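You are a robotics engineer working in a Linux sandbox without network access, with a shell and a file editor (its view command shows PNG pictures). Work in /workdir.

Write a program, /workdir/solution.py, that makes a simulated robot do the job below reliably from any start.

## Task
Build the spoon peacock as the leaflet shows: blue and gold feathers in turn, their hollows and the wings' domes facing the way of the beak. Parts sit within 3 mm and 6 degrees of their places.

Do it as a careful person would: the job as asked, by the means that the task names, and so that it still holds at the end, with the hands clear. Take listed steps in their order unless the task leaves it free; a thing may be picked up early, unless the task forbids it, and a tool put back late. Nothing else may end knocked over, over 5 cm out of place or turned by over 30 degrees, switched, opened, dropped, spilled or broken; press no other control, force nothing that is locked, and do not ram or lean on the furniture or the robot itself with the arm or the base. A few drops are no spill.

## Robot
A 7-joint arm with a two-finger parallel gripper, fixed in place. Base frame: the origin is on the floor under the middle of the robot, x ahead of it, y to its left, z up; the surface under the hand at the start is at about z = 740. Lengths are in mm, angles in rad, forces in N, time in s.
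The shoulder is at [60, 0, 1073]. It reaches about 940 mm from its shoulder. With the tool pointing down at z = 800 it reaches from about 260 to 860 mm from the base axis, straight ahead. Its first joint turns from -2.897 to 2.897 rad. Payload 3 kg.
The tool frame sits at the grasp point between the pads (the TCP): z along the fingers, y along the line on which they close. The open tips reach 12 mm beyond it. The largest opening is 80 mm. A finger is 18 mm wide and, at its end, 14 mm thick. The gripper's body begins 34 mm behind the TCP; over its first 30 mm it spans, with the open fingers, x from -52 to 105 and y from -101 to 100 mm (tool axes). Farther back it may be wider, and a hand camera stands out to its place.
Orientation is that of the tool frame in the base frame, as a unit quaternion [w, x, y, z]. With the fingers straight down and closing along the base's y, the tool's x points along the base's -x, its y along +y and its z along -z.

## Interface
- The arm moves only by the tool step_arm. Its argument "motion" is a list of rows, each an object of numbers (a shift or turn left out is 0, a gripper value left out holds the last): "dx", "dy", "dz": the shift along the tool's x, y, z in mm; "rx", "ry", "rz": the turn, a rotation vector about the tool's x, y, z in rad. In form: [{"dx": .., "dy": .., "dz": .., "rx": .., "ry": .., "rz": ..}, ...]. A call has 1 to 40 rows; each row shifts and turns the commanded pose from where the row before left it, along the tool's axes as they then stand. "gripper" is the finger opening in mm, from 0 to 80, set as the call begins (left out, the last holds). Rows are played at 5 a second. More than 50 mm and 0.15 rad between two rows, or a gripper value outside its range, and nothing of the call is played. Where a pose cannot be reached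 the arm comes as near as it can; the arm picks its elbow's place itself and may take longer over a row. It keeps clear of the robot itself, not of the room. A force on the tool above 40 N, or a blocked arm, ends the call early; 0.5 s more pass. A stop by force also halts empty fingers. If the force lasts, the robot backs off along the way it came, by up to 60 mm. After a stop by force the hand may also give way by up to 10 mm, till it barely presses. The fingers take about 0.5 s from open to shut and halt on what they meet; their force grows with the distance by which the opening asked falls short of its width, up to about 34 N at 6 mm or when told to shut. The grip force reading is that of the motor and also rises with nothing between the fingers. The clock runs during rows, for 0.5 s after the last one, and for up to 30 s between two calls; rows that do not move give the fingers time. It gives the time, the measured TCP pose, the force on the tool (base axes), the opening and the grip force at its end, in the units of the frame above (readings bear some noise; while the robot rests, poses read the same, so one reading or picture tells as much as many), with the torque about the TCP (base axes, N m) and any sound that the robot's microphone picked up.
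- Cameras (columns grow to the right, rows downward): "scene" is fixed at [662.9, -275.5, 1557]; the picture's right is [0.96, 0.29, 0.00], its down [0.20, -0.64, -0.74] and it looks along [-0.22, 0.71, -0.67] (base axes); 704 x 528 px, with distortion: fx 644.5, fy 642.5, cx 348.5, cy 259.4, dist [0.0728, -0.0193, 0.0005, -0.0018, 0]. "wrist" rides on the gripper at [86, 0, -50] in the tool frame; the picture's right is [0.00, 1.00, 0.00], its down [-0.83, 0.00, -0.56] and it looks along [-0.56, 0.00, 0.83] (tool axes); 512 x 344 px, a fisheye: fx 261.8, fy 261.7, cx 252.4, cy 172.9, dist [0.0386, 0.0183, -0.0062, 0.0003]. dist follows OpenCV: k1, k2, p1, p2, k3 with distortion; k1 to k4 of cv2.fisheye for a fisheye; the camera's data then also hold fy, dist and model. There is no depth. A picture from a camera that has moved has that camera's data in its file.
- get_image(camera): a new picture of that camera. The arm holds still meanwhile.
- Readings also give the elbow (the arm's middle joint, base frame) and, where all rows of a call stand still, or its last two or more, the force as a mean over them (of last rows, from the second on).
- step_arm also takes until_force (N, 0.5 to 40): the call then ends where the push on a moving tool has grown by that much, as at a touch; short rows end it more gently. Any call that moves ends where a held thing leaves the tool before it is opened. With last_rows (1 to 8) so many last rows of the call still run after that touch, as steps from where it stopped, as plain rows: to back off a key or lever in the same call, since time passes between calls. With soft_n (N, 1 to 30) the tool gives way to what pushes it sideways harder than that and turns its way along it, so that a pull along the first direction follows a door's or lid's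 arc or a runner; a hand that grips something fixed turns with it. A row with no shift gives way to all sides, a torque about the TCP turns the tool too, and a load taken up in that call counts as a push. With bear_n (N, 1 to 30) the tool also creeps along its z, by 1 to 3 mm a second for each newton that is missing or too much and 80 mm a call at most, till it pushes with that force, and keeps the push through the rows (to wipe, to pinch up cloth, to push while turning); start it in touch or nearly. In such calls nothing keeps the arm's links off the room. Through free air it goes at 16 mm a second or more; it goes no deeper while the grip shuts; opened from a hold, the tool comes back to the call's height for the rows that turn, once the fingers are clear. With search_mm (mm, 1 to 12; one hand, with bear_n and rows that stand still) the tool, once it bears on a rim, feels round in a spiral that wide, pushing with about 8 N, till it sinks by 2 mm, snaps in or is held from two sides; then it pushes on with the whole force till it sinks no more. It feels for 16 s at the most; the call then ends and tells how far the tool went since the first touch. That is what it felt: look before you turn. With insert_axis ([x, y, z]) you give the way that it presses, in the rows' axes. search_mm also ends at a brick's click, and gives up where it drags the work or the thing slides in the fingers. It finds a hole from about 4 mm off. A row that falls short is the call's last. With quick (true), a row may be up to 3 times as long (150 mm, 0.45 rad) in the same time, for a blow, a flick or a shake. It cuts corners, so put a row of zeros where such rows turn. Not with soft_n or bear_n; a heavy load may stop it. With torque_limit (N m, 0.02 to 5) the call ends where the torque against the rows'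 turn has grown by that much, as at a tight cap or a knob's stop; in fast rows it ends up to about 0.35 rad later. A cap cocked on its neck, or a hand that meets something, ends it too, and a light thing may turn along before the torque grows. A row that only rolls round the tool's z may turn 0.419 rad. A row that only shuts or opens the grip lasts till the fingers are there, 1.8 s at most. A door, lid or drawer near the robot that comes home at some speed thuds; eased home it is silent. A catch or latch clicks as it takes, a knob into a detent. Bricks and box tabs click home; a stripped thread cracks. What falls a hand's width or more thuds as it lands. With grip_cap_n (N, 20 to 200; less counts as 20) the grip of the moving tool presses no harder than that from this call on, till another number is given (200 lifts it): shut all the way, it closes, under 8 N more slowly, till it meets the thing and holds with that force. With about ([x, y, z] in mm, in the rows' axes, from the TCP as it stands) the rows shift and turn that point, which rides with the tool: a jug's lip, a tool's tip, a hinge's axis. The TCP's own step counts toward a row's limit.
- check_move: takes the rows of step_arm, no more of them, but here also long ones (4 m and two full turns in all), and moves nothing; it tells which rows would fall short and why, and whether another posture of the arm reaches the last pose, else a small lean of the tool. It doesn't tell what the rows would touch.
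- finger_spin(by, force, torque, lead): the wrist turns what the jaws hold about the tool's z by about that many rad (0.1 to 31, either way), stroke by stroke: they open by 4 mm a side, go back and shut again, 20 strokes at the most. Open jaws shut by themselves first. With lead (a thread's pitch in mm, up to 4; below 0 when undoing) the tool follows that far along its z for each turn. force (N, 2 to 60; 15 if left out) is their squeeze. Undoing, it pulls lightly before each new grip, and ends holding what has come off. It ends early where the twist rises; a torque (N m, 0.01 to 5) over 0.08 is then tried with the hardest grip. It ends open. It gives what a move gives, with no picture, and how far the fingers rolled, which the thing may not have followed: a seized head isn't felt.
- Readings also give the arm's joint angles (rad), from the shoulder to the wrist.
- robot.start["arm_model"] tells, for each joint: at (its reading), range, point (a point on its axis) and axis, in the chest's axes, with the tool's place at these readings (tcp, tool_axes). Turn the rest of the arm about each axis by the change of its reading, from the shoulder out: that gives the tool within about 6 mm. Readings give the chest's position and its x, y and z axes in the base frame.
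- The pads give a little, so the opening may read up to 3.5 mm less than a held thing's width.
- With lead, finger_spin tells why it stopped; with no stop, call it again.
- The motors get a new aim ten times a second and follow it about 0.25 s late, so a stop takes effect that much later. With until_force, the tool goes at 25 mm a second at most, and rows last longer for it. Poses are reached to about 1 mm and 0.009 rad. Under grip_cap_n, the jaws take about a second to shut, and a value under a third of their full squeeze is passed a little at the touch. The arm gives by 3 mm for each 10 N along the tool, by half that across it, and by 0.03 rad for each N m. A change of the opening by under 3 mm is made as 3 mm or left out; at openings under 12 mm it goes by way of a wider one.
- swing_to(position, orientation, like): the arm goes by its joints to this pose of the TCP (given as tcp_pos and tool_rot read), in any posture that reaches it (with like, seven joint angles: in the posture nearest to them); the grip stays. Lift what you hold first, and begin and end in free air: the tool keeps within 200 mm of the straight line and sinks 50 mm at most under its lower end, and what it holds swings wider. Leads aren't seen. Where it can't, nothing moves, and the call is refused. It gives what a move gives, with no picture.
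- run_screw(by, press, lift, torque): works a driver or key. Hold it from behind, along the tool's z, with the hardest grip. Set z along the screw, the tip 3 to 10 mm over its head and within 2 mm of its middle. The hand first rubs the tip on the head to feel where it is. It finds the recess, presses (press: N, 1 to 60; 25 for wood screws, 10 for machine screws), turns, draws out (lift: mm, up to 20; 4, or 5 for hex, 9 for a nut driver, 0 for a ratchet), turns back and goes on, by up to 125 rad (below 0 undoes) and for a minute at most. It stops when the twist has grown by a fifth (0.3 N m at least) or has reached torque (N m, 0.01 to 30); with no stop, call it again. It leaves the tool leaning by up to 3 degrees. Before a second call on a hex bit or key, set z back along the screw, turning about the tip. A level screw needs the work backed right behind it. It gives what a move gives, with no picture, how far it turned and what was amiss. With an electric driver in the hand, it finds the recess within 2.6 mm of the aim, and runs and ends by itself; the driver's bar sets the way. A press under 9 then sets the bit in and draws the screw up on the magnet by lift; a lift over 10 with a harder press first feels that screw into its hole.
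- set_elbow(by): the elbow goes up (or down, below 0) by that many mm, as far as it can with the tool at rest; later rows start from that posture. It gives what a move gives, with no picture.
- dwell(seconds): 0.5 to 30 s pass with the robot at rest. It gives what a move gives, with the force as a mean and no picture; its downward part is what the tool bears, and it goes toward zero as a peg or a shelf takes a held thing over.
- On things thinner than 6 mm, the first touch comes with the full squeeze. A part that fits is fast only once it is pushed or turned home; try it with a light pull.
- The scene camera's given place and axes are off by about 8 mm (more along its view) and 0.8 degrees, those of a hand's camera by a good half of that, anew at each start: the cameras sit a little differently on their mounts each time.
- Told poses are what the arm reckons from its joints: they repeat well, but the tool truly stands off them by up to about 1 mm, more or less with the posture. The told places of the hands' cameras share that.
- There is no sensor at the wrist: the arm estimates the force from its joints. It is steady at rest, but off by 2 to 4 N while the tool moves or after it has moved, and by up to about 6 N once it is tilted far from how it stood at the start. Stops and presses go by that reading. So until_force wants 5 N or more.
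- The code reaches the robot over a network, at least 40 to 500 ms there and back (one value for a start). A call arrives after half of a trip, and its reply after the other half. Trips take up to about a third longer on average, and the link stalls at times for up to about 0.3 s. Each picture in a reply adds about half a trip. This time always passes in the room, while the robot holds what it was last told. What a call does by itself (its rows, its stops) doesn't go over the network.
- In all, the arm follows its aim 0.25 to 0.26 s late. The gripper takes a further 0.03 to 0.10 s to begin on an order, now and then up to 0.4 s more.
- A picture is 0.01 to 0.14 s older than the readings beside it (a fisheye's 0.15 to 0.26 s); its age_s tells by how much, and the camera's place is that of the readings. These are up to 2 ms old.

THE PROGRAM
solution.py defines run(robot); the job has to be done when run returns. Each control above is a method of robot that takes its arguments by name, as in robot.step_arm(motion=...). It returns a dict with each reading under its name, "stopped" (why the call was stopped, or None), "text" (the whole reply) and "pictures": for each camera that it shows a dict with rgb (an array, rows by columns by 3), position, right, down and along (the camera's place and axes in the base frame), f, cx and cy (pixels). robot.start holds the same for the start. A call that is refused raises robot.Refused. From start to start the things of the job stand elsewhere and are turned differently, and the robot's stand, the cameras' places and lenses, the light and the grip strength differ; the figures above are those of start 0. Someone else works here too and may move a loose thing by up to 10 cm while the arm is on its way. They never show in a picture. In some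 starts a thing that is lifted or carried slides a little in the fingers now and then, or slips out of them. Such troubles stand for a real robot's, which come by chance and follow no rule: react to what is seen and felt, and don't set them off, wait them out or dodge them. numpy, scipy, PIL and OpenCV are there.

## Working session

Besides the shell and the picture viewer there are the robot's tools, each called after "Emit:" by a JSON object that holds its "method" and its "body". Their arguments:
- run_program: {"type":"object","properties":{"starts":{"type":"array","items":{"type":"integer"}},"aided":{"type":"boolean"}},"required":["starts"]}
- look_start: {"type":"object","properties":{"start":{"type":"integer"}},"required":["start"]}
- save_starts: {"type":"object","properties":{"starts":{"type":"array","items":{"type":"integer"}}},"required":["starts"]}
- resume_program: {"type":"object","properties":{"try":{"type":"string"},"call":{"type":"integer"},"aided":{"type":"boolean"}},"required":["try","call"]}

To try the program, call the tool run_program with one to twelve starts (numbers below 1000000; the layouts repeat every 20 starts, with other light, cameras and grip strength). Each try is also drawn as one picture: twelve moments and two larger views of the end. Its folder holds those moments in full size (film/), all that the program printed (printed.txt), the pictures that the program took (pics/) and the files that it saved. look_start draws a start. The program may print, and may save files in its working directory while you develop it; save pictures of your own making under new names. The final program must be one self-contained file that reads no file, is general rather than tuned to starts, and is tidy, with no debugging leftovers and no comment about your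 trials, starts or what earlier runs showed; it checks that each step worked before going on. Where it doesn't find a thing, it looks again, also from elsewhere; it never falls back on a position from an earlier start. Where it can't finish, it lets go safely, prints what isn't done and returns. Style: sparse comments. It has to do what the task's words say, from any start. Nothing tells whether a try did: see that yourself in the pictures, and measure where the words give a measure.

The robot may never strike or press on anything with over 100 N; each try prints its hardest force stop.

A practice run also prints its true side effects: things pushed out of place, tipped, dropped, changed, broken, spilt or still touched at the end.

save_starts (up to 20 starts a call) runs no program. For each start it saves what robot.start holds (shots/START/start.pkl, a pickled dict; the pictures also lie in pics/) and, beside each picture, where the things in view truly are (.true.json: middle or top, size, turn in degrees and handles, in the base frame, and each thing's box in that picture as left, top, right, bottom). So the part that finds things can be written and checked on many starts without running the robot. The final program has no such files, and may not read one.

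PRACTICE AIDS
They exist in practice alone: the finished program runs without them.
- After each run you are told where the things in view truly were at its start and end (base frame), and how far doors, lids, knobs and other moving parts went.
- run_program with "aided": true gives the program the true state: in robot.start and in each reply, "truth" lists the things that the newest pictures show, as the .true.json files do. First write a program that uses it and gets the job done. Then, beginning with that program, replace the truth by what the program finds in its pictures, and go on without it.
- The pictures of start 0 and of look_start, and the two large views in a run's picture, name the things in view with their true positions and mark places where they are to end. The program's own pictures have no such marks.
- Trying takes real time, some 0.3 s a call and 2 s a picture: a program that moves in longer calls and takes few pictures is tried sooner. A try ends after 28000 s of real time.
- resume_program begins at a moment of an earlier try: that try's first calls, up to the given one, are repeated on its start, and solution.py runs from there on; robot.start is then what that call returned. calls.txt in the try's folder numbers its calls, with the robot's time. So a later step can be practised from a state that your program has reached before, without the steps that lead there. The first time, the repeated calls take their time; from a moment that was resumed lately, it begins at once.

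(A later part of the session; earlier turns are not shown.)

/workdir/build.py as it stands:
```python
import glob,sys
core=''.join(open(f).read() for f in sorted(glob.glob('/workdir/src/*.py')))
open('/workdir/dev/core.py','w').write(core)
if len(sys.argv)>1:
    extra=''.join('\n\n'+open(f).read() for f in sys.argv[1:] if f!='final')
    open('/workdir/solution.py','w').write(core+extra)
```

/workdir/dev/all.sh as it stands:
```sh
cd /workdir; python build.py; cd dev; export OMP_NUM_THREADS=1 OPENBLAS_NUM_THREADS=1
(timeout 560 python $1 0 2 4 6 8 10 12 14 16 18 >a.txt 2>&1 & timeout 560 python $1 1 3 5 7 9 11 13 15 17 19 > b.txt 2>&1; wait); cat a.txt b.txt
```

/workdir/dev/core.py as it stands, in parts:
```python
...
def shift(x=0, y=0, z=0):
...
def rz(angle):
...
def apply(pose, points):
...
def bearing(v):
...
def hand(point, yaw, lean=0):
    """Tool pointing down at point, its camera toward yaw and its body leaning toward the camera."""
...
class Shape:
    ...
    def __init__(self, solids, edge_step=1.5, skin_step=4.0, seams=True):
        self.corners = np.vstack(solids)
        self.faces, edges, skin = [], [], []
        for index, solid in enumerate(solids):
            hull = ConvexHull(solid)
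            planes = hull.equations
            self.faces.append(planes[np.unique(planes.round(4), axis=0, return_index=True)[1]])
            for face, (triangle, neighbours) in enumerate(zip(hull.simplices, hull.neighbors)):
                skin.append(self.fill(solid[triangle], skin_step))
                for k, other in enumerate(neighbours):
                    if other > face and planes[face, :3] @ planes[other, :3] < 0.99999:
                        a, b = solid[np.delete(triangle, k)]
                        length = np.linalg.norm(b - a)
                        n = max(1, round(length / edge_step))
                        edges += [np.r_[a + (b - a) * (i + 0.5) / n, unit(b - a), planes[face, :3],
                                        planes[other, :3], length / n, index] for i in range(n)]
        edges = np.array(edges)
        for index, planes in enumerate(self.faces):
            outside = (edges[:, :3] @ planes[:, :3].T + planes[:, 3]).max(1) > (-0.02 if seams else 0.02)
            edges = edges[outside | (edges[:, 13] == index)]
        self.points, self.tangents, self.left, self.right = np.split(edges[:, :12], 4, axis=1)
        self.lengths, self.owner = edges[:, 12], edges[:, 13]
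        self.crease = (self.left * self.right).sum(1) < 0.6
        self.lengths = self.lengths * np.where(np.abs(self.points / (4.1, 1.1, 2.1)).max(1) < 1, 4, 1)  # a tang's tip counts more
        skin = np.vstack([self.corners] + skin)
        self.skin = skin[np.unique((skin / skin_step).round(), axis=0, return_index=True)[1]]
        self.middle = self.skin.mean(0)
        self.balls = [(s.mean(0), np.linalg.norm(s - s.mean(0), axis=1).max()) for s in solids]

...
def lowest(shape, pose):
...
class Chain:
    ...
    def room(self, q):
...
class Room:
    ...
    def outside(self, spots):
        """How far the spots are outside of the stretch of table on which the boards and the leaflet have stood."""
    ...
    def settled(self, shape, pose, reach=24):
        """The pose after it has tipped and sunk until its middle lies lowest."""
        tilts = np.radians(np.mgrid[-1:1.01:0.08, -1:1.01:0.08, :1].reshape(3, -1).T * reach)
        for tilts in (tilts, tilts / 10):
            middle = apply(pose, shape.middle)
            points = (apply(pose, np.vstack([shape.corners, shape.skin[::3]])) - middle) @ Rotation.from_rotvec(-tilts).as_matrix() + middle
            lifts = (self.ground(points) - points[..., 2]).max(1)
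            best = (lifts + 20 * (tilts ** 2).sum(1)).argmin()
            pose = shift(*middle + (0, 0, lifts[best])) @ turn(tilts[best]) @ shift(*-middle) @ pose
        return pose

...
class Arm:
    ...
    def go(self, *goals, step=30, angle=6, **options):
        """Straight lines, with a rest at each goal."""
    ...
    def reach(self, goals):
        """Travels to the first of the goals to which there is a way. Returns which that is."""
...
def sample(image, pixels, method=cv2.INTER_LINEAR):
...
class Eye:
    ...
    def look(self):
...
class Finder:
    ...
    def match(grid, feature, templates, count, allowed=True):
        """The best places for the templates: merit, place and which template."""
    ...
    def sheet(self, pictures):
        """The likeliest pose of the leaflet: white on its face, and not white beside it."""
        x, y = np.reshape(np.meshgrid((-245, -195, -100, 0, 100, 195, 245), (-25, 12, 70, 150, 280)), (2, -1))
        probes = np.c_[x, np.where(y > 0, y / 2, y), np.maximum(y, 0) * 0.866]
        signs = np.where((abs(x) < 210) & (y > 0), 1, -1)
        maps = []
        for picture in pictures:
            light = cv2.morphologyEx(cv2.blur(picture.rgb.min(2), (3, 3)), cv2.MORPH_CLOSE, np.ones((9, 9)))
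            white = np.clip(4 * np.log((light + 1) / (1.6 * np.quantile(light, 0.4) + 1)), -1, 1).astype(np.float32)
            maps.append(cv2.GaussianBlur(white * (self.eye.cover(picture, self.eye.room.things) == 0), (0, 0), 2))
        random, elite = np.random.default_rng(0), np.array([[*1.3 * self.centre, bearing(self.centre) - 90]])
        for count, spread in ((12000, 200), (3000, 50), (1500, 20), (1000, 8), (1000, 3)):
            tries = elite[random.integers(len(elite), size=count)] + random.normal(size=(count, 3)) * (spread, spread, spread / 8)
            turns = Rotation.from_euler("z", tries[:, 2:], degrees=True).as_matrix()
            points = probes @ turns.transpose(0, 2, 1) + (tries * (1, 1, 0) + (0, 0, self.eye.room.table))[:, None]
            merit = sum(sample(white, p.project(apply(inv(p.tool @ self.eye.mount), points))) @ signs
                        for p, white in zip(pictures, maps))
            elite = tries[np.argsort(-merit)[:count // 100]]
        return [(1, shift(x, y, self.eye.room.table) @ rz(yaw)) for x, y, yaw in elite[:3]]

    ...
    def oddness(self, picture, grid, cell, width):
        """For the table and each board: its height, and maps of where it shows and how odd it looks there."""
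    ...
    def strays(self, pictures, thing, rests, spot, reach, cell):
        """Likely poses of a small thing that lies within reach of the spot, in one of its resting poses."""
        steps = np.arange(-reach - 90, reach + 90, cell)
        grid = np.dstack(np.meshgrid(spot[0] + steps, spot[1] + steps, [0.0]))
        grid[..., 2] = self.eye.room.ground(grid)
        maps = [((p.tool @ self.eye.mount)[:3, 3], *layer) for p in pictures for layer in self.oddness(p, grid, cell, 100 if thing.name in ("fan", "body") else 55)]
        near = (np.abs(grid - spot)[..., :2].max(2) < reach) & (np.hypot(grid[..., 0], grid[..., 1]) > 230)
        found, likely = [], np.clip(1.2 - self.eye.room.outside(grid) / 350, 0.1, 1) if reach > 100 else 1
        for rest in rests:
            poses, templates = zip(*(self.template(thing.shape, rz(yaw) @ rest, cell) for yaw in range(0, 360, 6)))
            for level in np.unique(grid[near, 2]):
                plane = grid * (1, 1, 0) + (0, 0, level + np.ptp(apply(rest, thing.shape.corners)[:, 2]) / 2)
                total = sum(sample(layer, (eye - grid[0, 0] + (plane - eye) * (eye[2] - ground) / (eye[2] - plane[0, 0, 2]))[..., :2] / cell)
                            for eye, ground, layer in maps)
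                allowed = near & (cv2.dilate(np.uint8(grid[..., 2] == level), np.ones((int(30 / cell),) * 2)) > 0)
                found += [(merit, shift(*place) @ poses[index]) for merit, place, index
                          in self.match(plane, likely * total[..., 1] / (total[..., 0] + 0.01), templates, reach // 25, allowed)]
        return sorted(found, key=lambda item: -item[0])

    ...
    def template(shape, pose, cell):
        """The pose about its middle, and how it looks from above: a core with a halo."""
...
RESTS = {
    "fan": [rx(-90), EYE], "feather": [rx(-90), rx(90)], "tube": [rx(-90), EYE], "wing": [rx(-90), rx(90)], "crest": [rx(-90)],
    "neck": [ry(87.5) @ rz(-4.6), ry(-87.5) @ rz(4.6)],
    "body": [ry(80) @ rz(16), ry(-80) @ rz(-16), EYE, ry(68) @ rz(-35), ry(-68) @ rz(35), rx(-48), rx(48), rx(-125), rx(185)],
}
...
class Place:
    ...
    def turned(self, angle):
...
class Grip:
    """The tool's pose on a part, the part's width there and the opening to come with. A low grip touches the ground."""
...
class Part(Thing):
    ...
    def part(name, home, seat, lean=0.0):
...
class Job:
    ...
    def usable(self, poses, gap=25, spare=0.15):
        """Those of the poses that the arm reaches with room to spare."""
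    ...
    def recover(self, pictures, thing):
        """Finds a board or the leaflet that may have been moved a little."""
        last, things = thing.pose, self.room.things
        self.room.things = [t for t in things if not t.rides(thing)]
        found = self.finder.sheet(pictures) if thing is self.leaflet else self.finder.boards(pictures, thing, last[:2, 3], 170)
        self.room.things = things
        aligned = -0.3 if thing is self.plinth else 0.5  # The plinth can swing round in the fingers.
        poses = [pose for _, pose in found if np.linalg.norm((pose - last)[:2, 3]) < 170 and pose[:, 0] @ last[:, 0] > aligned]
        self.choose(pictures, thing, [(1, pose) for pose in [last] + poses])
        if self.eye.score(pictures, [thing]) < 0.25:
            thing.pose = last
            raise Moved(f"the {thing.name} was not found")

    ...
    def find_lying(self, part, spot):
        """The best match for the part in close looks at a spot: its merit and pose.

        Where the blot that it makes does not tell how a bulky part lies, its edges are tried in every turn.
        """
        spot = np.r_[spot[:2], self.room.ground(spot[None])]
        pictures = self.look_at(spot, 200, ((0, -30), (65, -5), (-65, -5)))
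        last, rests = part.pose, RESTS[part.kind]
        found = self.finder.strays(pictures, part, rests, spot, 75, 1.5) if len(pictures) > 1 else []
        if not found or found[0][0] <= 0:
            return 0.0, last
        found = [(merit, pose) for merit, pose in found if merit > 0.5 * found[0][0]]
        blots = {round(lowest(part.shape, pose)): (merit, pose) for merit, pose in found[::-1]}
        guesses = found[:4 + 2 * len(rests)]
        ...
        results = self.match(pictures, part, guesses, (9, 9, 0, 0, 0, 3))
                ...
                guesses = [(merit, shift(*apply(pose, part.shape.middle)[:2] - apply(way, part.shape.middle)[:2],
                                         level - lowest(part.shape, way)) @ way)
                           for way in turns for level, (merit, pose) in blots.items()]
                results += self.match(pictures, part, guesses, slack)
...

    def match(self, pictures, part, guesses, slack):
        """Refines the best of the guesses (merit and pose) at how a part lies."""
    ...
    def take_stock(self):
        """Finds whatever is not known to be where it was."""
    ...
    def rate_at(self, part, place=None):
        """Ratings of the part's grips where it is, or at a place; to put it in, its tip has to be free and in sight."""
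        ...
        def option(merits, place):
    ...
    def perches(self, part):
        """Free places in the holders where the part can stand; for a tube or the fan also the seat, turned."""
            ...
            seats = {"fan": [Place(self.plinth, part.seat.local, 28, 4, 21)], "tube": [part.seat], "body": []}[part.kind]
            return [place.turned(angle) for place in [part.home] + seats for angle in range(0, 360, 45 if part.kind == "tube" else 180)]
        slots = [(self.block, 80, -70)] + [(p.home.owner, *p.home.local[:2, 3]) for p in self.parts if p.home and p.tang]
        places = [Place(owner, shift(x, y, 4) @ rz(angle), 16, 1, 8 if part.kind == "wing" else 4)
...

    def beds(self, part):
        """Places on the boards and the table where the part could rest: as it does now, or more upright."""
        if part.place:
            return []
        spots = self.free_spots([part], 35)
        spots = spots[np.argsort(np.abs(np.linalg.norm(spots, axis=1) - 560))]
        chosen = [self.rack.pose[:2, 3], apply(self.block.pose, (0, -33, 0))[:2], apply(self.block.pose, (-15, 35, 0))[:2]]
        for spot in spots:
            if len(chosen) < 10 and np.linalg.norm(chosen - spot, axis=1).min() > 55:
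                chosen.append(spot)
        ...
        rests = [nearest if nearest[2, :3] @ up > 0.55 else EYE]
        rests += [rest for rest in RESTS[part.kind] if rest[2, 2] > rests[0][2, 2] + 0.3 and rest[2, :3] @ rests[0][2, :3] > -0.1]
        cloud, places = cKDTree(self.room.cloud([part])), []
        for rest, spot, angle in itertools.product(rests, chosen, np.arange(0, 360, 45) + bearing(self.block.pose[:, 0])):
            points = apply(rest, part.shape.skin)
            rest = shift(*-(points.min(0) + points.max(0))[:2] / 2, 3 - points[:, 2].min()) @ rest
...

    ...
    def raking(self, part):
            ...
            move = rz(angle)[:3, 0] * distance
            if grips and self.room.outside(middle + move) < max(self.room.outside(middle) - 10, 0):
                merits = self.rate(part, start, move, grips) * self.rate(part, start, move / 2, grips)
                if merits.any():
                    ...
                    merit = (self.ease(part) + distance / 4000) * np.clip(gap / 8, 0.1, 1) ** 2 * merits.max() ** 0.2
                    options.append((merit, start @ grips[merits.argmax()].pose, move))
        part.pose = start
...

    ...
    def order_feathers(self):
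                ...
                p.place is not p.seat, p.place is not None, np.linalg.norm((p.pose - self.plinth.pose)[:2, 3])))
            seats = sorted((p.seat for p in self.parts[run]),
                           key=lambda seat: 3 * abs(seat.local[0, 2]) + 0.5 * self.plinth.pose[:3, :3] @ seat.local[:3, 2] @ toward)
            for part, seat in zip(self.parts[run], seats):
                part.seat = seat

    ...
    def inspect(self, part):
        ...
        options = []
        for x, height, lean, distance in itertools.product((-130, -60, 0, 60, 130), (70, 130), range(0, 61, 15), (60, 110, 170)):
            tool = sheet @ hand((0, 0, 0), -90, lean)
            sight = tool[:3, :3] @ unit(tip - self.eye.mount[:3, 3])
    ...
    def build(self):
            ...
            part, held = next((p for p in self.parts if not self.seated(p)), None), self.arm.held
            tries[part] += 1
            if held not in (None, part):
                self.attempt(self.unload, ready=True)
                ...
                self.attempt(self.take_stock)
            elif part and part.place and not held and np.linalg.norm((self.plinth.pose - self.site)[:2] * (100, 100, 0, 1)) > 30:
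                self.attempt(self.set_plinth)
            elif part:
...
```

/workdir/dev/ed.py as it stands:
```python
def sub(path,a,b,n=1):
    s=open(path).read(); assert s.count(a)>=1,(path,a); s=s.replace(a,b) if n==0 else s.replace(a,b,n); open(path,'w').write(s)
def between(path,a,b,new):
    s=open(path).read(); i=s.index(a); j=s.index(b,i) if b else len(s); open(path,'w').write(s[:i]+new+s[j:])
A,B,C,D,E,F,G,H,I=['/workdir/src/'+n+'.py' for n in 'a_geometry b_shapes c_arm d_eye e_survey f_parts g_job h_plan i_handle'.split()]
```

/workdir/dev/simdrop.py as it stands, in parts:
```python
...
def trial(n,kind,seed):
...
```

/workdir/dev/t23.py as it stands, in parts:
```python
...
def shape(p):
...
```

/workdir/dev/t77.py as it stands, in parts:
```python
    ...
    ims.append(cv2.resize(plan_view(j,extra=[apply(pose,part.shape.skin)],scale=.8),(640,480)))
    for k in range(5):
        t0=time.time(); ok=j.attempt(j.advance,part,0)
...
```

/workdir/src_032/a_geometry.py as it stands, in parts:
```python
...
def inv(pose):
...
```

```bash
cd /workdir && PYTHONPATH=dev python - <<'E'
from ed import *
between(H,'''            for yaw, lean in itertools.product(np.arange(0, 360, 20) + self.random.uniform(0, 20), (0, -25''','''        return grips

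    def raking''','''            yaws = np.arange(0, 360, 20) + self.random.uniform(0, 20)
            for yaw, lean in itertools.product(yaws, (0, -25, -45, -60, -72, 15, 35)):
                roll = self.random.choice((0, 0, 20, -20))
                pose = hand(spot, yaw, lean) @ rz(roll)
                pose = pose @ shift(*np.sign(pose[2, :2].round(2)) * (9, 13), -12)  # Their lowest corner is on the spot.
                grips.append(Grip(inv(part.pose) @ pose, 0, 0, (abs(lean) + 2 * abs(roll)) / 40 + 6 * abs(end)))
''')
between(H,'''        options, rated, onward = [option(direct, part.seat)]''','''        merits, place = max(options''','''        def better(place):
            return place.pose[2, 2] > part.pose[2, 2] + 0.3 or part.parent is self.body and place.owner is not self.body

        options, rated, onward = [option(direct, part.seat)], [], np.sqrt(direct)
        for places in (self.perches, self.beds, lambda part: []):
            if max(merits.max() for merits, _ in options) < 0.08 * here.max():
                rated += [(self.rate_at(part, place), place) for place in places(part)]
                worths = [0.7 * (np.sqrt(merits) * onward).max() + 0.01 * better(place) for merits, place in rated]
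                options += [option(worth * merits * (held | (worth > onward)), place)
                            for (merits, place), worth in zip(rated, worths)]
                onward = np.max([onward] + [worth * np.sqrt(merits) for (merits, _), worth in zip(rated, worths)], axis=0)
''')
E
python build.py; cd dev; OMP_NUM_THREADS=1 python t77.py 6:wing:1 14:wing:1 13:wing:2:0 > a.txt & cd /workdir/dev; OMP_NUM_THREADS=1 python t77.py 3:wing:2:0 11:wing:2:0 > b.txt; wait; cat a.txt b.txt
```

```text
6:wing:1 0 True ['RAKE'] [  91.03 -154.45    2.97] [ 0. -1. -0.] grips 18 here 0.37 23
6:wing:1 1 True ['RAKE', 'wi10>T'] [240.42  12.42  22.96] [ 0. -1. -0.] grips 18 here 0.56 3
6:wing:1 2 True ['wi10>T', 'wi9>T'] [240.38  12.46  22.96] [-0. -1. -0.] grips 18 here 0.56 4
6:wing:1 3 True ['wi9>T', 'wi9>T'] [240.33  12.46  22.96] [-0. -1. -0.] grips 18 here 0.56 4
6:wing:1 4 True ['wi9>T', 'wi8>b'] [ -0.05 -39.91 163.5 ] [0. 0. 1.] grips 5 here 0.89 5
14:wing:1 0 True ['RAKE'] [166.77 -31.67  15.21] [-0.05 -0.96  0.26] grips 18 here 0.0 21
14:wing:1 1 True ['RAKE', 'RAKE'] [199.81 -43.25  14.83] [-0.26 -0.94  0.24] grips 11 here 0.0 3
14:wing:1 2 True ['RAKE', 'wi6'] [ 50.54  -5.91 146.81] [-0.71  0.    0.71] grips 5 here 1.0 2
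13:wing:2:0 0 True ['pl'] [  62.79 -106.33   19.36] [-0.2  -0.85 -0.49] grips 21 here 0.8 6
13:wing:2:0 1 True ['pl', 'RAKE'] [ 178.7  -137.28    4.17] [-0.07 -1.   -0.01] grips 13 here 0.0 6
13:wing:2:0 2 True ['RAKE', 'wi8>b'] [ -0.05 -39.91 163.5 ] [0. 0. 1.] grips 5 here 1.0 6
13:wing:2:0 3 True ['wi8>b', 'wi0>r'] [ 18.9  194.52  52.5 ] [0. 0. 1.] grips 5 here 1.0 1
13:wing:2:0 4 True ['wi0>r', 'pl'] [-181.61   91.9    52.5 ] [0. 0. 1.] grips 5 here 1.0 2
3:wing:2:0 0 True ['RAKE', 'SHORT'] [ 95.04 104.37   2.99] [-0. -1. -0.] grips 16 here 0.0 20
3:wing:2:0 1 True ['SHORT', 'RAKE'] [128.2  166.01   2.95] [ 0. -1. -0.] grips 18 here 0.45 4
3:wing:2:0 2 True ['RAKE', 'wi6>T'] [-255.22   29.08   22.95] [-0. -1. -0.] grips 18 here 0.45 3
3:wing:2:0 3 True ['wi6>T', 'wi7>T'] [-267.69   23.02   22.97] [ 0. -1. -0.] grips 18 here 0.48 2
3:wing:2:0 4 True ['wi7>T', 'wi9'] [-50.61  -5.91 146.74] [0.71 0.   0.71] grips 5 here 1.0 2
the wing lies out of the hand's reach
11:wing:2:0 0 False ['RAKE', '!the wing lies out of t@raking!'] [31.42 28.77 30.58] [ 0. -1. -0.] grips 16 here 0.0 15
11:wing:2:0 1 True ['RAKE', 'SHORT'] [97.34 52.36 11.66] [ 0.16 -0.95 -0.26] grips 16 here 0.0 2
11:wing:2:0 2 True ['SHORT', 'pl'] [108.05  67.91  11.66] [ 0.16 -0.95 -0.26] grips 12 here 0.0 2
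11:wing:2:0 3 True ['pl', 'RAKE'] [210.97 129.6    2.97] [-0. -1. -0.] grips 12 here 0.0 5
11:wing:2:0 4 True ['RAKE', 'wi11>T'] [-227.35  -33.79   22.96] [-0. -1. -0.] grips 18 here 0.45 3
```

```bash
cd /workdir && PYTHONPATH=dev python - <<'E'
from ed import *
sub(B,'''        self.lengths = self.lengths * np.where(np.abs(self.points / (4.1, 1.1, 2.1)).max(1) < 1, 4, 1)  # a tang's tip counts more
''','''        at_tip = np.abs(self.points / (4.1, 1.1, 2.1)).max(1) < 1
        self.lengths = self.lengths * np.where(at_tip, 4, 1)  # The tip of a tang counts more.
''')
sub(C,'''            points = (apply(pose, np.vstack([shape.corners, shape.skin[::3]])) - middle) @ Rotation.from_rotvec(-tilts).as_matrix() + middle
''','''            points = apply(pose, np.vstack([shape.corners, shape.skin[::3]]))
            points = (points - middle) @ Rotation.from_rotvec(-tilts).as_matrix() + middle
''')
sub(E,'''            tries = elite[random.integers(len(elite), size=count)] + random.normal(size=(count, 3)) * (spread, spread, spread / 8)
''','''            tries = elite[random.integers(len(elite), size=count)] + spread * random.normal(size=(count, 3)) / (1, 1, 8)
''')
between(E,'''        maps = [((p.tool @ self.eye.mount)[:3, 3], *layer)''','''        return sorted(found, key=lambda item: -item[0])''','''        width = 100 if thing.name in ("fan", "body") else 55
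        maps = [((p.tool @ self.eye.mount)[:3, 3], *layer) for p in pictures for layer in self.oddness(p, grid, cell, width)]
        near = (np.abs(grid - spot)[..., :2].max(2) < reach) & (np.hypot(grid[..., 0], grid[..., 1]) > 230)
        found, likely = [], np.clip(1.2 - self.eye.room.outside(grid) / 350, 0.1, 1) if reach > 100 else 1
        for rest in rests:
            poses, templates = zip(*(self.template(thing.shape, rz(yaw) @ rest, cell) for yaw in range(0, 360, 6)))
            for bed in np.unique(grid[near, 2]):
                plane = grid * (1, 1, 0) + (0, 0, bed + np.ptp(apply(rest, thing.shape.corners)[:, 2]) / 2)
                total = 0
                for eye, ground, layer in maps:
                    behind = eye + (plane - eye) * (eye[2] - ground) / (eye[2] - plane[0, 0, 2])
                    total += sample(layer, (behind - grid[0, 0])[..., :2] / cell)
                allowed = near & (cv2.dilate(np.uint8(grid[..., 2] == bed), np.ones((int(30 / cell),) * 2)) > 0)
                matches = self.match(plane, likely * total[..., 1] / (total[..., 0] + 0.01), templates, reach // 25, allowed)
                found += [(merit, shift(*place) @ poses[index]) for merit, place, index in matches]
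''')
sub(G,'level - lowest(part.shape, way)','bed - lowest(part.shape, way)')
sub(G,'for level, (merit, pose) in blots','for bed, (merit, pose) in blots')
sub(G,'''        poses = [pose for _, pose in found if np.linalg.norm((pose - last)[:2, 3]) < 170 and pose[:, 0] @ last[:, 0] > aligned]
''','''        poses = [pose for _, pose in found
                 if np.linalg.norm((pose - last)[:2, 3]) < 170 and pose[:, 0] @ last[:, 0] > aligned]
''')
sub(H,'''            return [place.turned(angle) for place in [part.home] + seats for angle in range(0, 360, 45 if part.kind == "tube" else 180)]
''','''            angles = range(0, 360, 45 if part.kind == "tube" else 180)
            return [place.turned(angle) for place in [part.home] + seats for angle in angles]
''')
sub(H,'''        rests += [rest for rest in RESTS[part.kind] if rest[2, 2] > rests[0][2, 2] + 0.3 and rest[2, :3] @ rests[0][2, :3] > -0.1]
''','''        rests += [rest for rest in RESTS[part.kind]
                  if rest[2, 2] > rests[0][2, 2] + 0.3 and rest[2, :3] @ rests[0][2, :3] > -0.1]
''')
sub(H,'''            seats = sorted((p.seat for p in self.parts[run]),
                           key=lambda seat: 3 * abs(seat.local[0, 2]) + 0.5 * self.plinth.pose[:3, :3] @ seat.local[:3, 2] @ toward)
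''','''            seats = sorted((p.seat for p in self.parts[run]), key=lambda seat: (
                3 * abs(seat.local[0, 2]) + 0.5 * self.plinth.pose[:3, :3] @ seat.local[:3, 2] @ toward))
''')
sub(I,'''        for x, height, lean, distance in itertools.product((-130, -60, 0, 60, 130), (70, 130), range(0, 61, 15), (60, 110, 170)):
''','''        spots = itertools.product((-130, -60, 0, 60, 130), (70, 130))
        for (x, height), lean, distance in itertools.product(spots, range(0, 61, 15), (60, 110, 170)):
''')
sub(I,'''            elif part and part.place and not held and np.linalg.norm((self.plinth.pose - self.site)[:2] * (100, 100, 0, 1)) > 30:
''','''            elif part and part.place and not held and displaced:
''')
sub(I,'''            tries[part] += 1
''','''            displaced = np.linalg.norm((self.plinth.pose - self.site)[:2] * (100, 100, 0, 1)) > 30
            tries[part] += 1
''')
E
bash dev/all.sh sim.py 2>&1 | cut -c1-200
```

```text
0 seated 15 r569 mv45 t797 c334 p176 cpu25 gap 7.7 tube | pl fa0 fe0 fe0 fe0 fe0 fe0 fe0 fe0 tu1 tu1 bo0 wi0 wi2 ne5>T ne6>r ne0 cr0
2 seated 15 r588 mv20 t811 c337 p176 cpu31 gap 1.6 neck | pl ne6>T fa0 fe0 fe0 fe0 fe1 fe0 fe0 fe0 tu4 tu4 bo2 wi2 wi2 ne6>r ne1 cr3
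4 seated 15 r689 mv0 t760 c320 p171 cpu19 gap 11.3 tube | pl fa0 fe0 fe0 fe0 fe0 fe0 fe0 fe0 tu4 tu4 bo0 wi2 wi2 ne6>r ne1 cr0
6 seated 15 r698 mv0 t753 c325 p171 cpu18 gap 11.2 tube | pl fa0 fe0 fe0 fe0 fe0 fe0 fe0 fe2 tu0 tu8 bo0 wi0 wi0 ne6>r ne1 cr0
8 seated 15 r734 mv20 t760 c323 p171 cpu34 gap 11.4 tube | pl fa0 fe0 fe0 fe0 fe0 fe0 fe1 fe0 tu4 tu4 bo0 wi0 wi0 ne6>r ne1 cr0
10 seated 15 r550 mv57 t882 c363 p189 cpu46 gap 11.3 tube | pl fa0 fe0 fe0 fe0 fe0 fe0 fe0 fe0 tu6 tu8 bo2 wi1 !no clear way was found@reach! wi4>r wi0 wi4>r wi0 ne6>r ne1 cr4
12 seated 15 r479 mv85 t814 c341 p176 cpu35 gap 5.5 neck | pl ne11>T fa0 fe0 fe0 fe0 fe0 fe1 fe0 fe0 tu0 tu0 bo2 wi2 wi0 ne6>r ne3 cr0
14 seated 15 r573 mv40 t825 c344 p176 cpu27 gap 2.7 blue feather | pl fa0 fe0 fe0 fe0 fe0 fe0 fe0 fe0 tu1 tu4 bo2 wi0 wi0 ne8>T ne6>r ne3 cr0
16 seated 15 r683 mv60 t875 c357 p185 cpu29 gap 3.6 blue feather | pl fa3 fe0 fe0 fe0 fe1 fe0 fe0>b fe3 fe0 tu4 tu4 bo0 wi0 wi2 ne7>T ne6>b ne0 cr0
18 seated 15 r599 mv102 t822 c342 p180 cpu27 gap 11.4 tube | pl fa0 fe0 fe0 fe0 fe0 fe0 fe0 fe0 tu4 tu4 bo2 wi4>r wi0 wi2 ne6>r ne1 cr0
1 seated 15 r579 mv0 t807 c338 p176 cpu22 gap 10.8 neck | pl fa0 fe4 fe4 fe0 fe0 fe0 fe0 fe0 tu4 tu4 bo0 wi0 wi0 ne10>T ne6>r ne0 cr0
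3 seated 15 r628 mv0 t809 c338 p176 cpu23 gap 6.8 neck | pl ne7>T fa0 fe0 fe0 fe0 fe2 fe0 fe0 fe0 tu1 tu4 bo2 wi0 wi2 ne6>r ne1 cr0
5 seated 15 r598 mv0 t823 c339 p176 cpu26 gap 8.0 tube | pl fa0 fe0 fe4 fe0 fe0 fe0 fe4 fe0 tu1 tu1 bo2 wi0 wi0 ne9>T ne6>r ne1 cr0
7 seated 15 r667 mv40 t788 c321 p171 cpu41 gap 6.6 body | pl fa4 fe0 fe0 fe0 fe0 fe0 fe0 fe0 tu1 tu8 bo0 wi0 wi0 ne6>r ne1 cr0
9 seated 15 r634 mv0 t767 c310 p169 cpu37 gap 8.0 tube | fa0 fe2 fe2 fe5 fe0 fe0 fe2 fe4 tu0 tu1 bo0 wi0 wi0 ne6>r ne0 cr0
11 seated 15 r596 mv0 t756 c320 p171 cpu17 gap 8.0 tube | pl fa0 fe0 fe0 fe0 fe0 fe0 fe0 fe0 tu1 tu1 bo2 wi0 wi0 ne6>r ne1 cr0
13 seated 15 r549 mv45 t829 c340 p176 cpu24 gap 8.1 tube | pl fa0 fe0 fe0 fe0 fe0 fe0 fe1 fe0 tu1 tu1 bo2 wi0 wi0 ne8>T ne6>b ne4 cr0
15 seated 15 r583 mv28 t867 c354 p181 cpu28 gap 3.3 neck | pl ne5>T fa1 fe0 fe0 fe0 fe0 fe0 fe0 fe0 tu0 tu1 bo0 wi0 wi0 ne11>T ne6>r ne1 cr0
17 seated 15 r692 mv0 t843 c354 p181 cpu29 gap 11.3 neck | pl ne9>T fa0 fe0 fe0 fe0 fe0 fe0 fe0 fe0 tu4 tu4 bo0 wi2 wi0 ne8>T ne6>r ne1 cr0
19 seated 15 r646 mv28 t757 c320 p171 cpu21 gap 8.1 tube | pl fa0 fe0 fe0 fe0 fe0 fe0 fe0 fe0 tu1 tu4 bo2 wi0 wi2 ne6>r ne1 cr0
```

```bash
cd /workdir/dev; export OMP_NUM_THREADS=1 OPENBLAS_NUM_THREADS=1
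(nohup python simdrop.py fan,feather,tube,body,wing,neck,crest 3 0 2 4 6 8 10 12 14 16 18 > c.txt 2>&1 & nohup python simdrop.py fan,feather,tube,body,wing,neck,crest 3 1 3 5 7 9 11 13 15 17 19 > d.txt 2>&1 &) ; sleep 570; cat c.txt d.txt | grep -c ok; grep -h "BAD\|Error" c.txt d.txt | cut -c1-200
```

```text
79
10 tu -1 -12 BAD [11  9 33] RAKE !the tube lies out of t@raking! RAKE !the tube lies out of t@raking! RAKE !the tube lies out of t@raking! RAKE !the tube lies out of t@raking! RAKE
3 tu 0 12 BAD [148 -12  16] tu2 SHORT !the arm does not get t@inspect! SHORT !the arm does not get t@inspect! SHORT !the arm does not get t@inspect! SHORT !the arm does not get t@inspect!
7 cr -1 0 BAD [309 100   2] RAKE !the crest lies out of @raking! RAKE !the crest lies out of @raking! RAKE !the crest lies out of @raking! RAKE !the crest lies out of @raking! RAKE
```

```bash
cd /workdir && PYTHONPATH=dev python - <<'E'
from ed import *
between(I,'''        pose = next((pose for pose in self.usable(poses, 26)''','''            arm.go(step @ pose)''','''        poses = (pose for pose in self.usable(poses, 26) if len(list(self.usable(steps @ pose, 15))) == 3)
        try:
            arm.reach(itertools.islice(poses, 0, 12, 4))
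        except NoWay:
            steps = []
        pose, pictures = arm.aim, [self.eye.look()]
        for step in steps[1:]:
''')
E
sed -n 105,140p src/i_handle.py; sleep 420; cd dev; cat c.txt d.txt | grep -c ok; grep -h "BAD\|Error" c.txt d.txt | cut -c1-200; pgrep -f simdrop
```

```text
    def inspect(self, part):
        """Measures how the part sits in the fingers, with the white leaflet behind it where that is in reach."""
        arm, sheet = self.arm, self.leaflet.pose
        tip = apply(part.local, part.tip)
        options = []
        spots = itertools.product((-130, -60, 0, 60, 130), (70, 130))
        for (x, height), lean, distance in itertools.product(spots, range(0, 61, 15), (60, 110, 170)):
            tool = sheet @ hand((0, 0, 0), -90, lean)
            sight = tool[:3, :3] @ unit(tip - self.eye.mount[:3, 3])
            spot = apply(sheet, (x, height / np.tan(np.radians(60)), height))
            tool = shift(*(spot - distance * sight - apply(tool, tip))) @ tool
            if sight[2] < -0.15:
                hang = 250 * (1 - (tool @ part.local)[2, 2])
                options.append((distance + hang + abs(x) / 3 + np.linalg.norm((tool - arm.pose)[:3, 3]) / 4, tool))
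        poses = [tool for _, tool in sorted(options, key=lambda option: option[0])]
        steps = [shift(*sheet[:3, :3] @ step) for step in ((0, 0, 0), (13, 0, 17), (-13, 0, 32))]
        poses = (pose for pose in self.usable(poses, 26) if len(list(self.usable(steps @ pose, 15))) == 3)
        try:
            arm.reach(itertools.islice(poses, 0, 12, 4))
        except NoWay:
            steps = []
        pose, pictures = arm.aim, [self.eye.look()]
        for step in steps[1:]:
            arm.go(step @ pose)
            pictures.append(self.eye.look())
        # The print moves from picture to picture and the part does not, so the brightest of them wipes the print out.
        blank = Picture({**pictures[0].lens, "rgb": np.max([p.rgb for p in pictures], axis=0)}, arm.pose, arm.opening)
        if self.fit_held(blank, part, 1.3) > 3:
            self.eye.fit([blank], {part: self.slack(part)})
        if part.tang:
            shape, part.shape = part.shape, part.tang
            self.eye.fit([blank], {part: ((0, 0, 0, 0.3, 1.5, 0), inv(part.local))})
            part.shape = shape
        part.grips[-1].pose, arm.width, part.unsure = inv(part.local), arm.opening, False

    def insert(self, part, place, failures):
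128
10 tu -1 -12 BAD [11  9 33] RAKE !the tube lies out of t@raking! RAKE !the tube lies out of t@raking! RAKE !the tube lies out of t@raking! RAKE !the tube lies out of t@raking! RAKE
14 fe -1 -20 BAD [-109  103   24] RAKE fe8>T RAKE
3 tu 0 12 BAD [148 -12  16] tu2 SHORT !the arm does not get t@inspect! SHORT !the arm does not get t@inspect! SHORT !the arm does not get t@inspect! SHORT !the arm does not get t@inspect!
7 cr -1 0 BAD [309 100   2] RAKE !the crest lies out of @raking! RAKE !the crest lies out of @raking! RAKE !the crest lies out of @raking! RAKE !the crest lies out of @raking! RAKE
13 fe -1 11 BAD [ -9 197   4] pl RAKE
16741
```

```bash
cd /workdir && python build.py; cd dev; sed -i 's/for k in range(5)/for k in range(int(os.environ.get("N",5)))/' t77.py; export OMP_NUM_THREADS=1; N=7 python t77.py 14:feather:3 13:feather:3 10:tube:3 7:crest:3 2>&1 | grep -v "^the"; cat c.txt d.txt | grep -c ok; grep -h "BAD\|Error" c.txt d.txt | wc -l
```

```text
14:feather:3 0 True ['RAKE'] [-98.92  70.    23.88] [ 0.03 -1.    0.04] grips 24 here 0.56 4
14:feather:3 1 True ['RAKE', 'RAKE'] [-158.67   33.52   14.88] [-0.04 -0.94 -0.33] grips 24 here 0.57 5
14:feather:3 2 True ['RAKE', 'fe8>T'] [-12.85 130.89   3.96] [ 0.03 -1.    0.05] grips 24 here 0.56 2
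14:feather:3 3 True ['fe8>T', 'RAKE'] [ 36.68 180.38   3.95] [-0.04 -1.    0.05] grips 24 here 0.55 5
14:feather:3 4 True ['RAKE', 'RAKE'] [ 67.24 197.52   3.95] [-0.03 -1.    0.05] grips 24 here 0.57 6
14:feather:3 5 True ['RAKE', 'RAKE'] [ -1.48 210.92   3.95] [-0.04 -1.    0.05] grips 24 here 0.55 6
14:feather:3 6 True ['RAKE', 'RAKE'] [-31.56 228.71   3.95] [-0.03 -1.    0.05] grips 24 here 0.57 6
13:feather:3 0 True ['pl'] [ -9.02 197.47   3.93] [ 0.   -1.    0.05] grips 24 here 0.0 2
13:feather:3 1 True ['pl', 'RAKE'] [ 56.71 173.4    3.94] [ 0.   -1.    0.05] grips 24 here 0.57 3
13:feather:3 2 True ['RAKE', 'RAKE'] [ 23.15 163.38   3.93] [ 0.   -1.    0.05] grips 24 here 0.56 5
13:feather:3 3 True ['RAKE', 'RAKE'] [ 58.18 162.56   3.94] [ 0.   -1.    0.05] grips 24 here 0.57 5
13:feather:3 4 True ['RAKE', 'RAKE'] [ 91.4  173.72   3.93] [ 0.   -1.    0.05] grips 24 here 0.56 5
13:feather:3 5 True ['RAKE', 'RAKE'] [ 57.69 164.37   3.94] [ 0.   -1.    0.05] grips 24 here 0.57 5
13:feather:3 6 True ['RAKE', 'RAKE'] [ 90.13 177.44   3.93] [ 0.   -1.    0.05] grips 24 here 0.56 6
10:tube:3 0 False ['RAKE', '!the tube lies out of t@raking!'] [14.25  8.24 33.33] [ 0. -1. -0.] grips 28 here 0.0 13
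10:tube:3 1 False ['RAKE', '!the tube lies out of t@raking!'] [11.43  8.75 33.33] [-0. -1.  0.] grips 28 here 0.0 0
10:tube:3 2 False ['RAKE', '!the tube lies out of t@raking!'] [11.43  8.75 33.33] [-0. -1.  0.] grips 28 here 0.0 13
10:tube:3 3 False ['RAKE', '!the tube lies out of t@raking!'] [14.25  8.24 33.33] [ 0. -1. -0.] grips 28 here 0.0 0
10:tube:3 4 False ['RAKE', '!the tube lies out of t@raking!'] [14.25  8.24 33.33] [ 0. -1. -0.] grips 28 here 0.0 13
10:tube:3 5 False ['RAKE', '!the tube lies out of t@raking!'] [11.43  8.75 33.33] [-0. -1.  0.] grips 28 here 0.0 0
10:tube:3 6 False ['RAKE', '!the tube lies out of t@raking!'] [11.43  8.75 33.33] [-0. -1.  0.] grips 28 here 0.0 13
7:crest:3 0 False ['RAKE', '!the crest lies out of @raking!'] [309.48  99.82   2.04] [-0.   -1.    0.03] grips 22 here 0.0 1
7:crest:3 1 False ['RAKE', '!the crest lies out of @raking!'] [309.48  99.82   2.04] [-0.   -1.    0.03] grips 22 here 0.0 0
7:crest:3 2 False ['RAKE', '!the crest lies out of @raking!'] [309.48  99.82   2.04] [-0.   -1.    0.03] grips 22 here 0.0 1
7:crest:3 3 False ['RAKE', '!the crest lies out of @raking!'] [309.48  99.82   2.04] [-0.   -1.    0.03] grips 22 here 0.0 0
7:crest:3 4 False ['RAKE', '!the crest lies out of @raking!'] [309.48  99.82   2.04] [-0.   -1.    0.03] grips 22 here 0.0 1
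7:crest:3 5 False ['RAKE', '!the crest lies out of @raking!'] [309.48  99.82   2.04] [-0.   -1.    0.03] grips 22 here 0.0 0
7:crest:3 6 False ['RAKE', '!the crest lies out of @raking!'] [309.48  99.82   2.04] [-0.   -1.    0.03] grips 22 here 0.0 1
135
5
```

View /workdir/v/a.png

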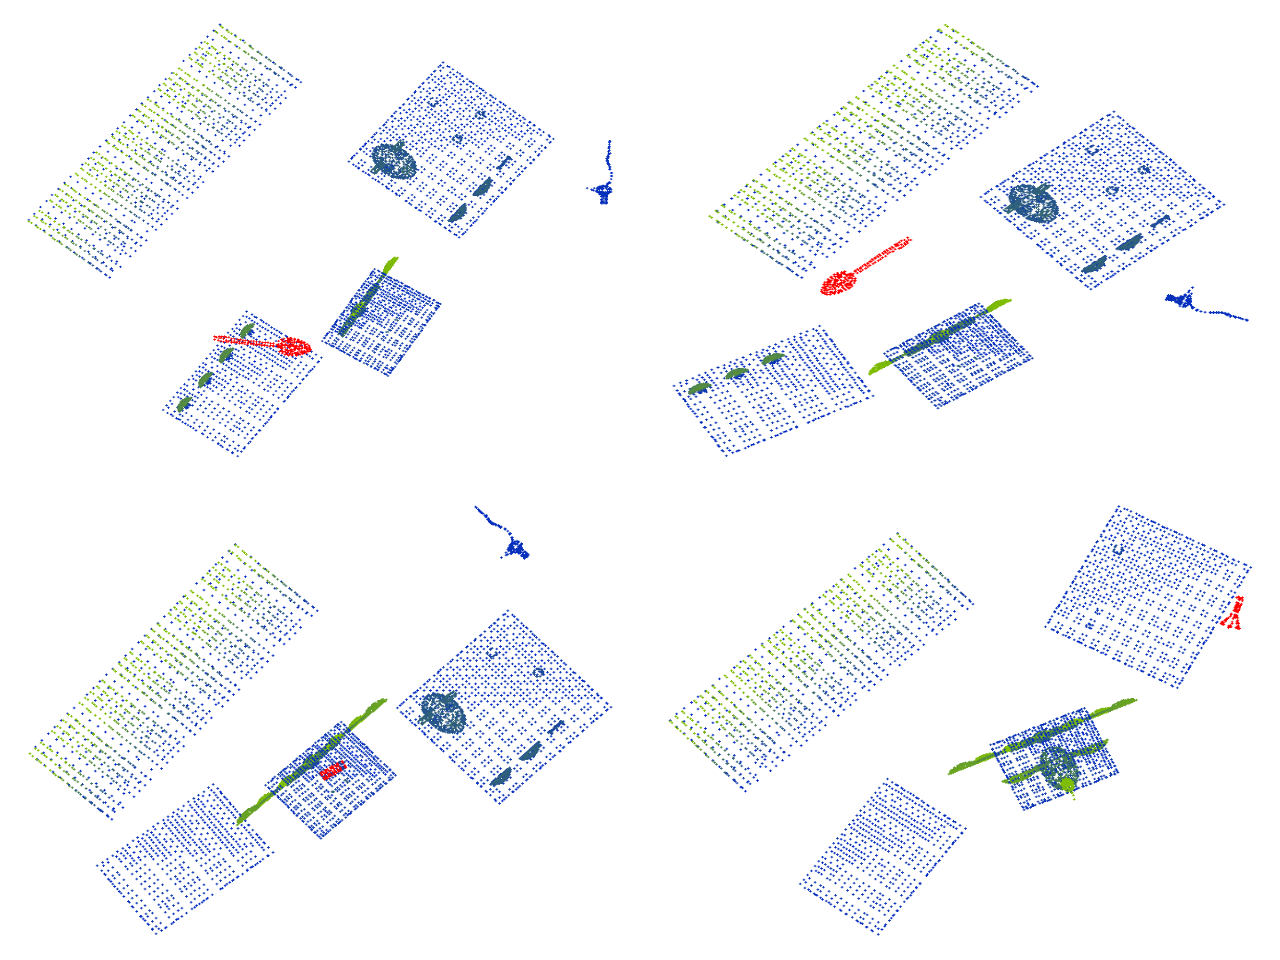

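```bash
cd /workdir/dev; cat > t78.py <<'E'
import simdrop,os
from simdrop import *
np.set_printoptions(precision=2,suppress=True,linewidth=200)
simdrop.STEPS=int(sys.argv[2]); n,kind,seed=sys.argv[1].split(':'); n=int(n)
j,p,pose,row=trial(n,kind,n*100+int(seed)+len(kind)); j.take_stock(); print(row,np.hypot(*j.plinth.pose[:2,3]),bearing(j.plinth.pose[:,0])-bearing(j.plinth.pose[:2,3])+90)
here=j.rate_at(p); direct=j.rate_at(p,p.seat); per=np.max([j.rate_at(p,pl) for pl in j.perches(p)],axis=0); B=j.beds(p); bed=np.array([j.rate_at(p,pl) for pl in B]); print(len(B))
for i,g in enumerate(p.grips): print(' ',i,g.pose[:3,3],round(g.width,1),'down',g.pose[:3,2],'cam',g.pose[:3,0],np.array([here[i],direct[i],per[i],bed[:,i].max()]),(bed[:,i]>0).sum(), ((bed[:,i]>0)&(bed[:,(direct+per)>0].max(1)>0)).sum())
E
OMP_NUM_THREADS=1 python t78.py 13:feather:3 2
```

```text
['pl', 'RAKE'] 535.2364940994271 -7.974912496345269
33
  0 [  0.     2.65 116.  ] 6.7 down [ 0.    0.03 -1.  ] cam [1. 0. 0.] [0. 1. 1. 0.] 0 0
  1 [  0.     2.65 116.  ] 6.7 down [ 0.26  0.03 -0.97] cam [ 0.97 -0.01  0.26] [0.   0.84 0.84 0.  ] 0 0
  2 [  0.     2.65 116.  ] 6.7 down [-0.26  0.03 -0.97] cam [ 0.97  0.01 -0.26] [0.   0.84 0.84 0.  ] 0 0
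  3 [  0.     2.65 116.  ] 6.7 down [ 0.5   0.03 -0.87] cam [ 0.87 -0.01  0.5 ] [0.   0.58 0.73 0.  ] 0 0
  4 [  0.     2.65 116.  ] 6.7 down [ 0.    0.03 -1.  ] cam [-1.  0.  0.] [0. 1. 1. 0.] 0 0
  5 [  0.     2.65 116.  ] 6.7 down [-0.26  0.03 -0.97] cam [-0.97 -0.01  0.26] [0.   0.84 0.84 0.  ] 0 0
  6 [  0.     2.65 116.  ] 6.7 down [ 0.26  0.03 -0.97] cam [-0.97  0.01 -0.26] [0.   0.73 0.84 0.  ] 0 0
  7 [  0.     2.65 116.  ] 6.7 down [-0.5   0.03 -0.87] cam [-0.87 -0.01  0.5 ] [0.   0.58 0.73 0.  ] 0 0
  8 [-0.   -8.65 74.4 ] 5.9 down [ 0.    1.   -0.05] cam [0.   0.05 1.  ] [0.   0.   0.   0.56] 2 0
  9 [  0.   -11.37  78.07] 5.6 down [-0.    0.92  0.38] cam [ 0.   -0.38  0.92] [0.56 0.   0.   0.69] 3 0
  10 [  0.   -11.94  74.65] 5.6 down [0.   0.82 0.58] cam [ 0.   -0.58  0.82] [0.55 0.   0.   0.86] 4 0
  11 [ -0.   -11.91  72.52] 5.6 down [-0.    0.73  0.69] cam [ 0.   -0.69  0.73] [0.   0.   0.   0.86] 2 0
  12 [-0.   -8.65 74.4 ] 5.9 down [ 0.    1.   -0.05] cam [ 0.   -0.05 -1.  ] [0.   0.   0.   0.56] 2 0
  13 [  0.  -11.7  71. ] 6.0 down [ 0.    0.89 -0.46] cam [ 0.   -0.46 -0.89] [0.   0.   0.   0.69] 2 1
  14 [ -0.   -11.95  74.46] 5.8 down [ 0.    0.76 -0.65] cam [ 0.   -0.65 -0.76] [0.   0.   0.16 0.86] 2 2
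  15 [  0.   -11.72  76.58] 5.7 down [ 0.    0.66 -0.75] cam [ 0.   -0.75 -0.66] [0.   0.   0.46 0.64] 1 1
  16 [ -0.    -7.04 109.33] 28.3 down [ 0.    1.   -0.05] cam [0.   0.05 1.  ] [0.   0.   0.   0.59] 3 0
  17 [  0.    -9.76 113.  ] 28.3 down [-0.    0.92  0.38] cam [ 0.   -0.38  0.92] [0. 0. 0. 0.] 0 0
  18 [ -0.   -10.34 109.58] 28.3 down [0.   0.82 0.58] cam [ 0.   -0.58  0.82] [0. 0. 0. 0.] 0 0
  19 [  0.   -10.3  107.44] 28.3 down [-0.    0.73  0.69] cam [ 0.   -0.69  0.73] [0.   0.   0.   0.61] 3 0
  20 [ -0.    -7.04 109.33] 28.3 down [ 0.    1.   -0.05] cam [ 0.   -0.05 -1.  ] [0.   0.   0.   0.43] 2 0
  21 [ -0.   -10.09 105.93] 28.3 down [ 0.    0.89 -0.46] cam [ 0.   -0.46 -0.89] [0.   0.   0.   0.61] 2 2
  22 [  0.   -10.35 109.38] 28.3 down [ 0.    0.76 -0.65] cam [ 0.   -0.65 -0.76] [0.   0.   0.8  0.61] 1 1
  23 [  0.   -10.11 111.51] 28.3 down [ 0.    0.66 -0.75] cam [ 0.   -0.75 -0.66] [0.  0.  0.8 0. ] 0 0
```

```bash
cd /workdir && PYTHONPATH=dev python - <<'E'
from ed import *
sub(H,'''        """Places on the boards and the table where the part could rest: as it does now, or more upright."""
        if part.place:
            return []
''','''        """Places on the boards and the table where the part could rest: as it does now, or more upright.

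        For a part that has been hard to get at, there are more of them.
        """
        if part.place:
            return []
        count, step = (28, 22.5) if part.snags else (10, 45)
''')
sub(H,'if len(chosen) < 10 and','if len(chosen) < count and')
sub(H,'''        for rest, spot, angle in itertools.product(rests, chosen, np.arange(0, 360, 45) + bearing(self.block.pose[:, 0])):
''','''        for rest, spot, angle in itertools.product(rests, chosen, np.arange(0, 360, step) + bearing(self.block.pose[:, 0])):
''')
sub(H,'''            if grips and self.room.outside(middle + move) < max(self.room.outside(middle) - 10, 0):
''','''            outside = self.room.outside(middle + move)
            inward = outside < max(self.room.outside(middle) - 10, 0)
            if grips and (inward or outside < 50):
''')
sub(H,'''                    options.append((merit, start @ grips[merits.argmax()].pose, move))''','''                    options.append((merit * (1 if inward else 0.1), start @ grips[merits.argmax()].pose, move))''')
E
python build.py; cd dev; export OMP_NUM_THREADS=1; (N=7 python t77.py 14:feather:3 7:crest:3 > a.txt 2>&1 &  N=7 python t77.py 13:feather:3 3:tube:3 > b.txt 2>&1; wait); cat a.txt b.txt | grep -v "^the"
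```

```text
14:feather:3 0 True ['RAKE'] [-98.92  70.    23.88] [ 0.03 -1.    0.04] grips 24 here 0.56 5
14:feather:3 1 True ['RAKE', 'fe8>T'] [ 66.97 189.73   3.94] [-0.02 -1.    0.05] grips 24 here 0.56 9
14:feather:3 2 True ['fe8>T', 'fe15'] [-72.59  39.18 168.44] [0.59 0.   0.81] grips 8 here 1.0 2
7:crest:3 0 True ['RAKE'] [280.08  36.32   2.05] [ 0.   -1.    0.03] grips 22 here 0.56 2
7:crest:3 1 True ['RAKE', 'cr13'] [ -0.35 -42.04 235.5 ] [0. 0. 1.] grips 6 here 0.95 2
13:feather:3 0 True ['pl'] [ -9.02 197.47   3.93] [ 0.   -1.    0.05] grips 24 here 0.0 2
13:feather:3 1 True ['pl', 'RAKE'] [ 56.71 173.4    3.94] [ 0.   -1.    0.05] grips 24 here 0.57 4
13:feather:3 2 True ['RAKE', 'fe9>T'] [ 96.37 194.62   3.93] [-0.01 -1.    0.05] grips 24 here 0.56 4
13:feather:3 3 True ['fe9>T', 'fe8>T'] [129.23 -60.57   3.93] [ 0.   -1.    0.05] grips 24 here 0.56 5
13:feather:3 4 True ['fe8>T', 'fe22>b'] [386.12  49.6   93.93] [0. 0. 1.] grips 8 here 1.0 2
13:feather:3 5 True ['fe22>b', 'fe5'] [ 38.58  39.18 185.77] [-0.31  0.    0.95] grips 8 here 1.0 1
3:tube:3 0 True ['SHORT', 'SHORT'] [ 12.02 -15.88  43.57] [0. 0. 1.] grips 20 here 0.0 2
```

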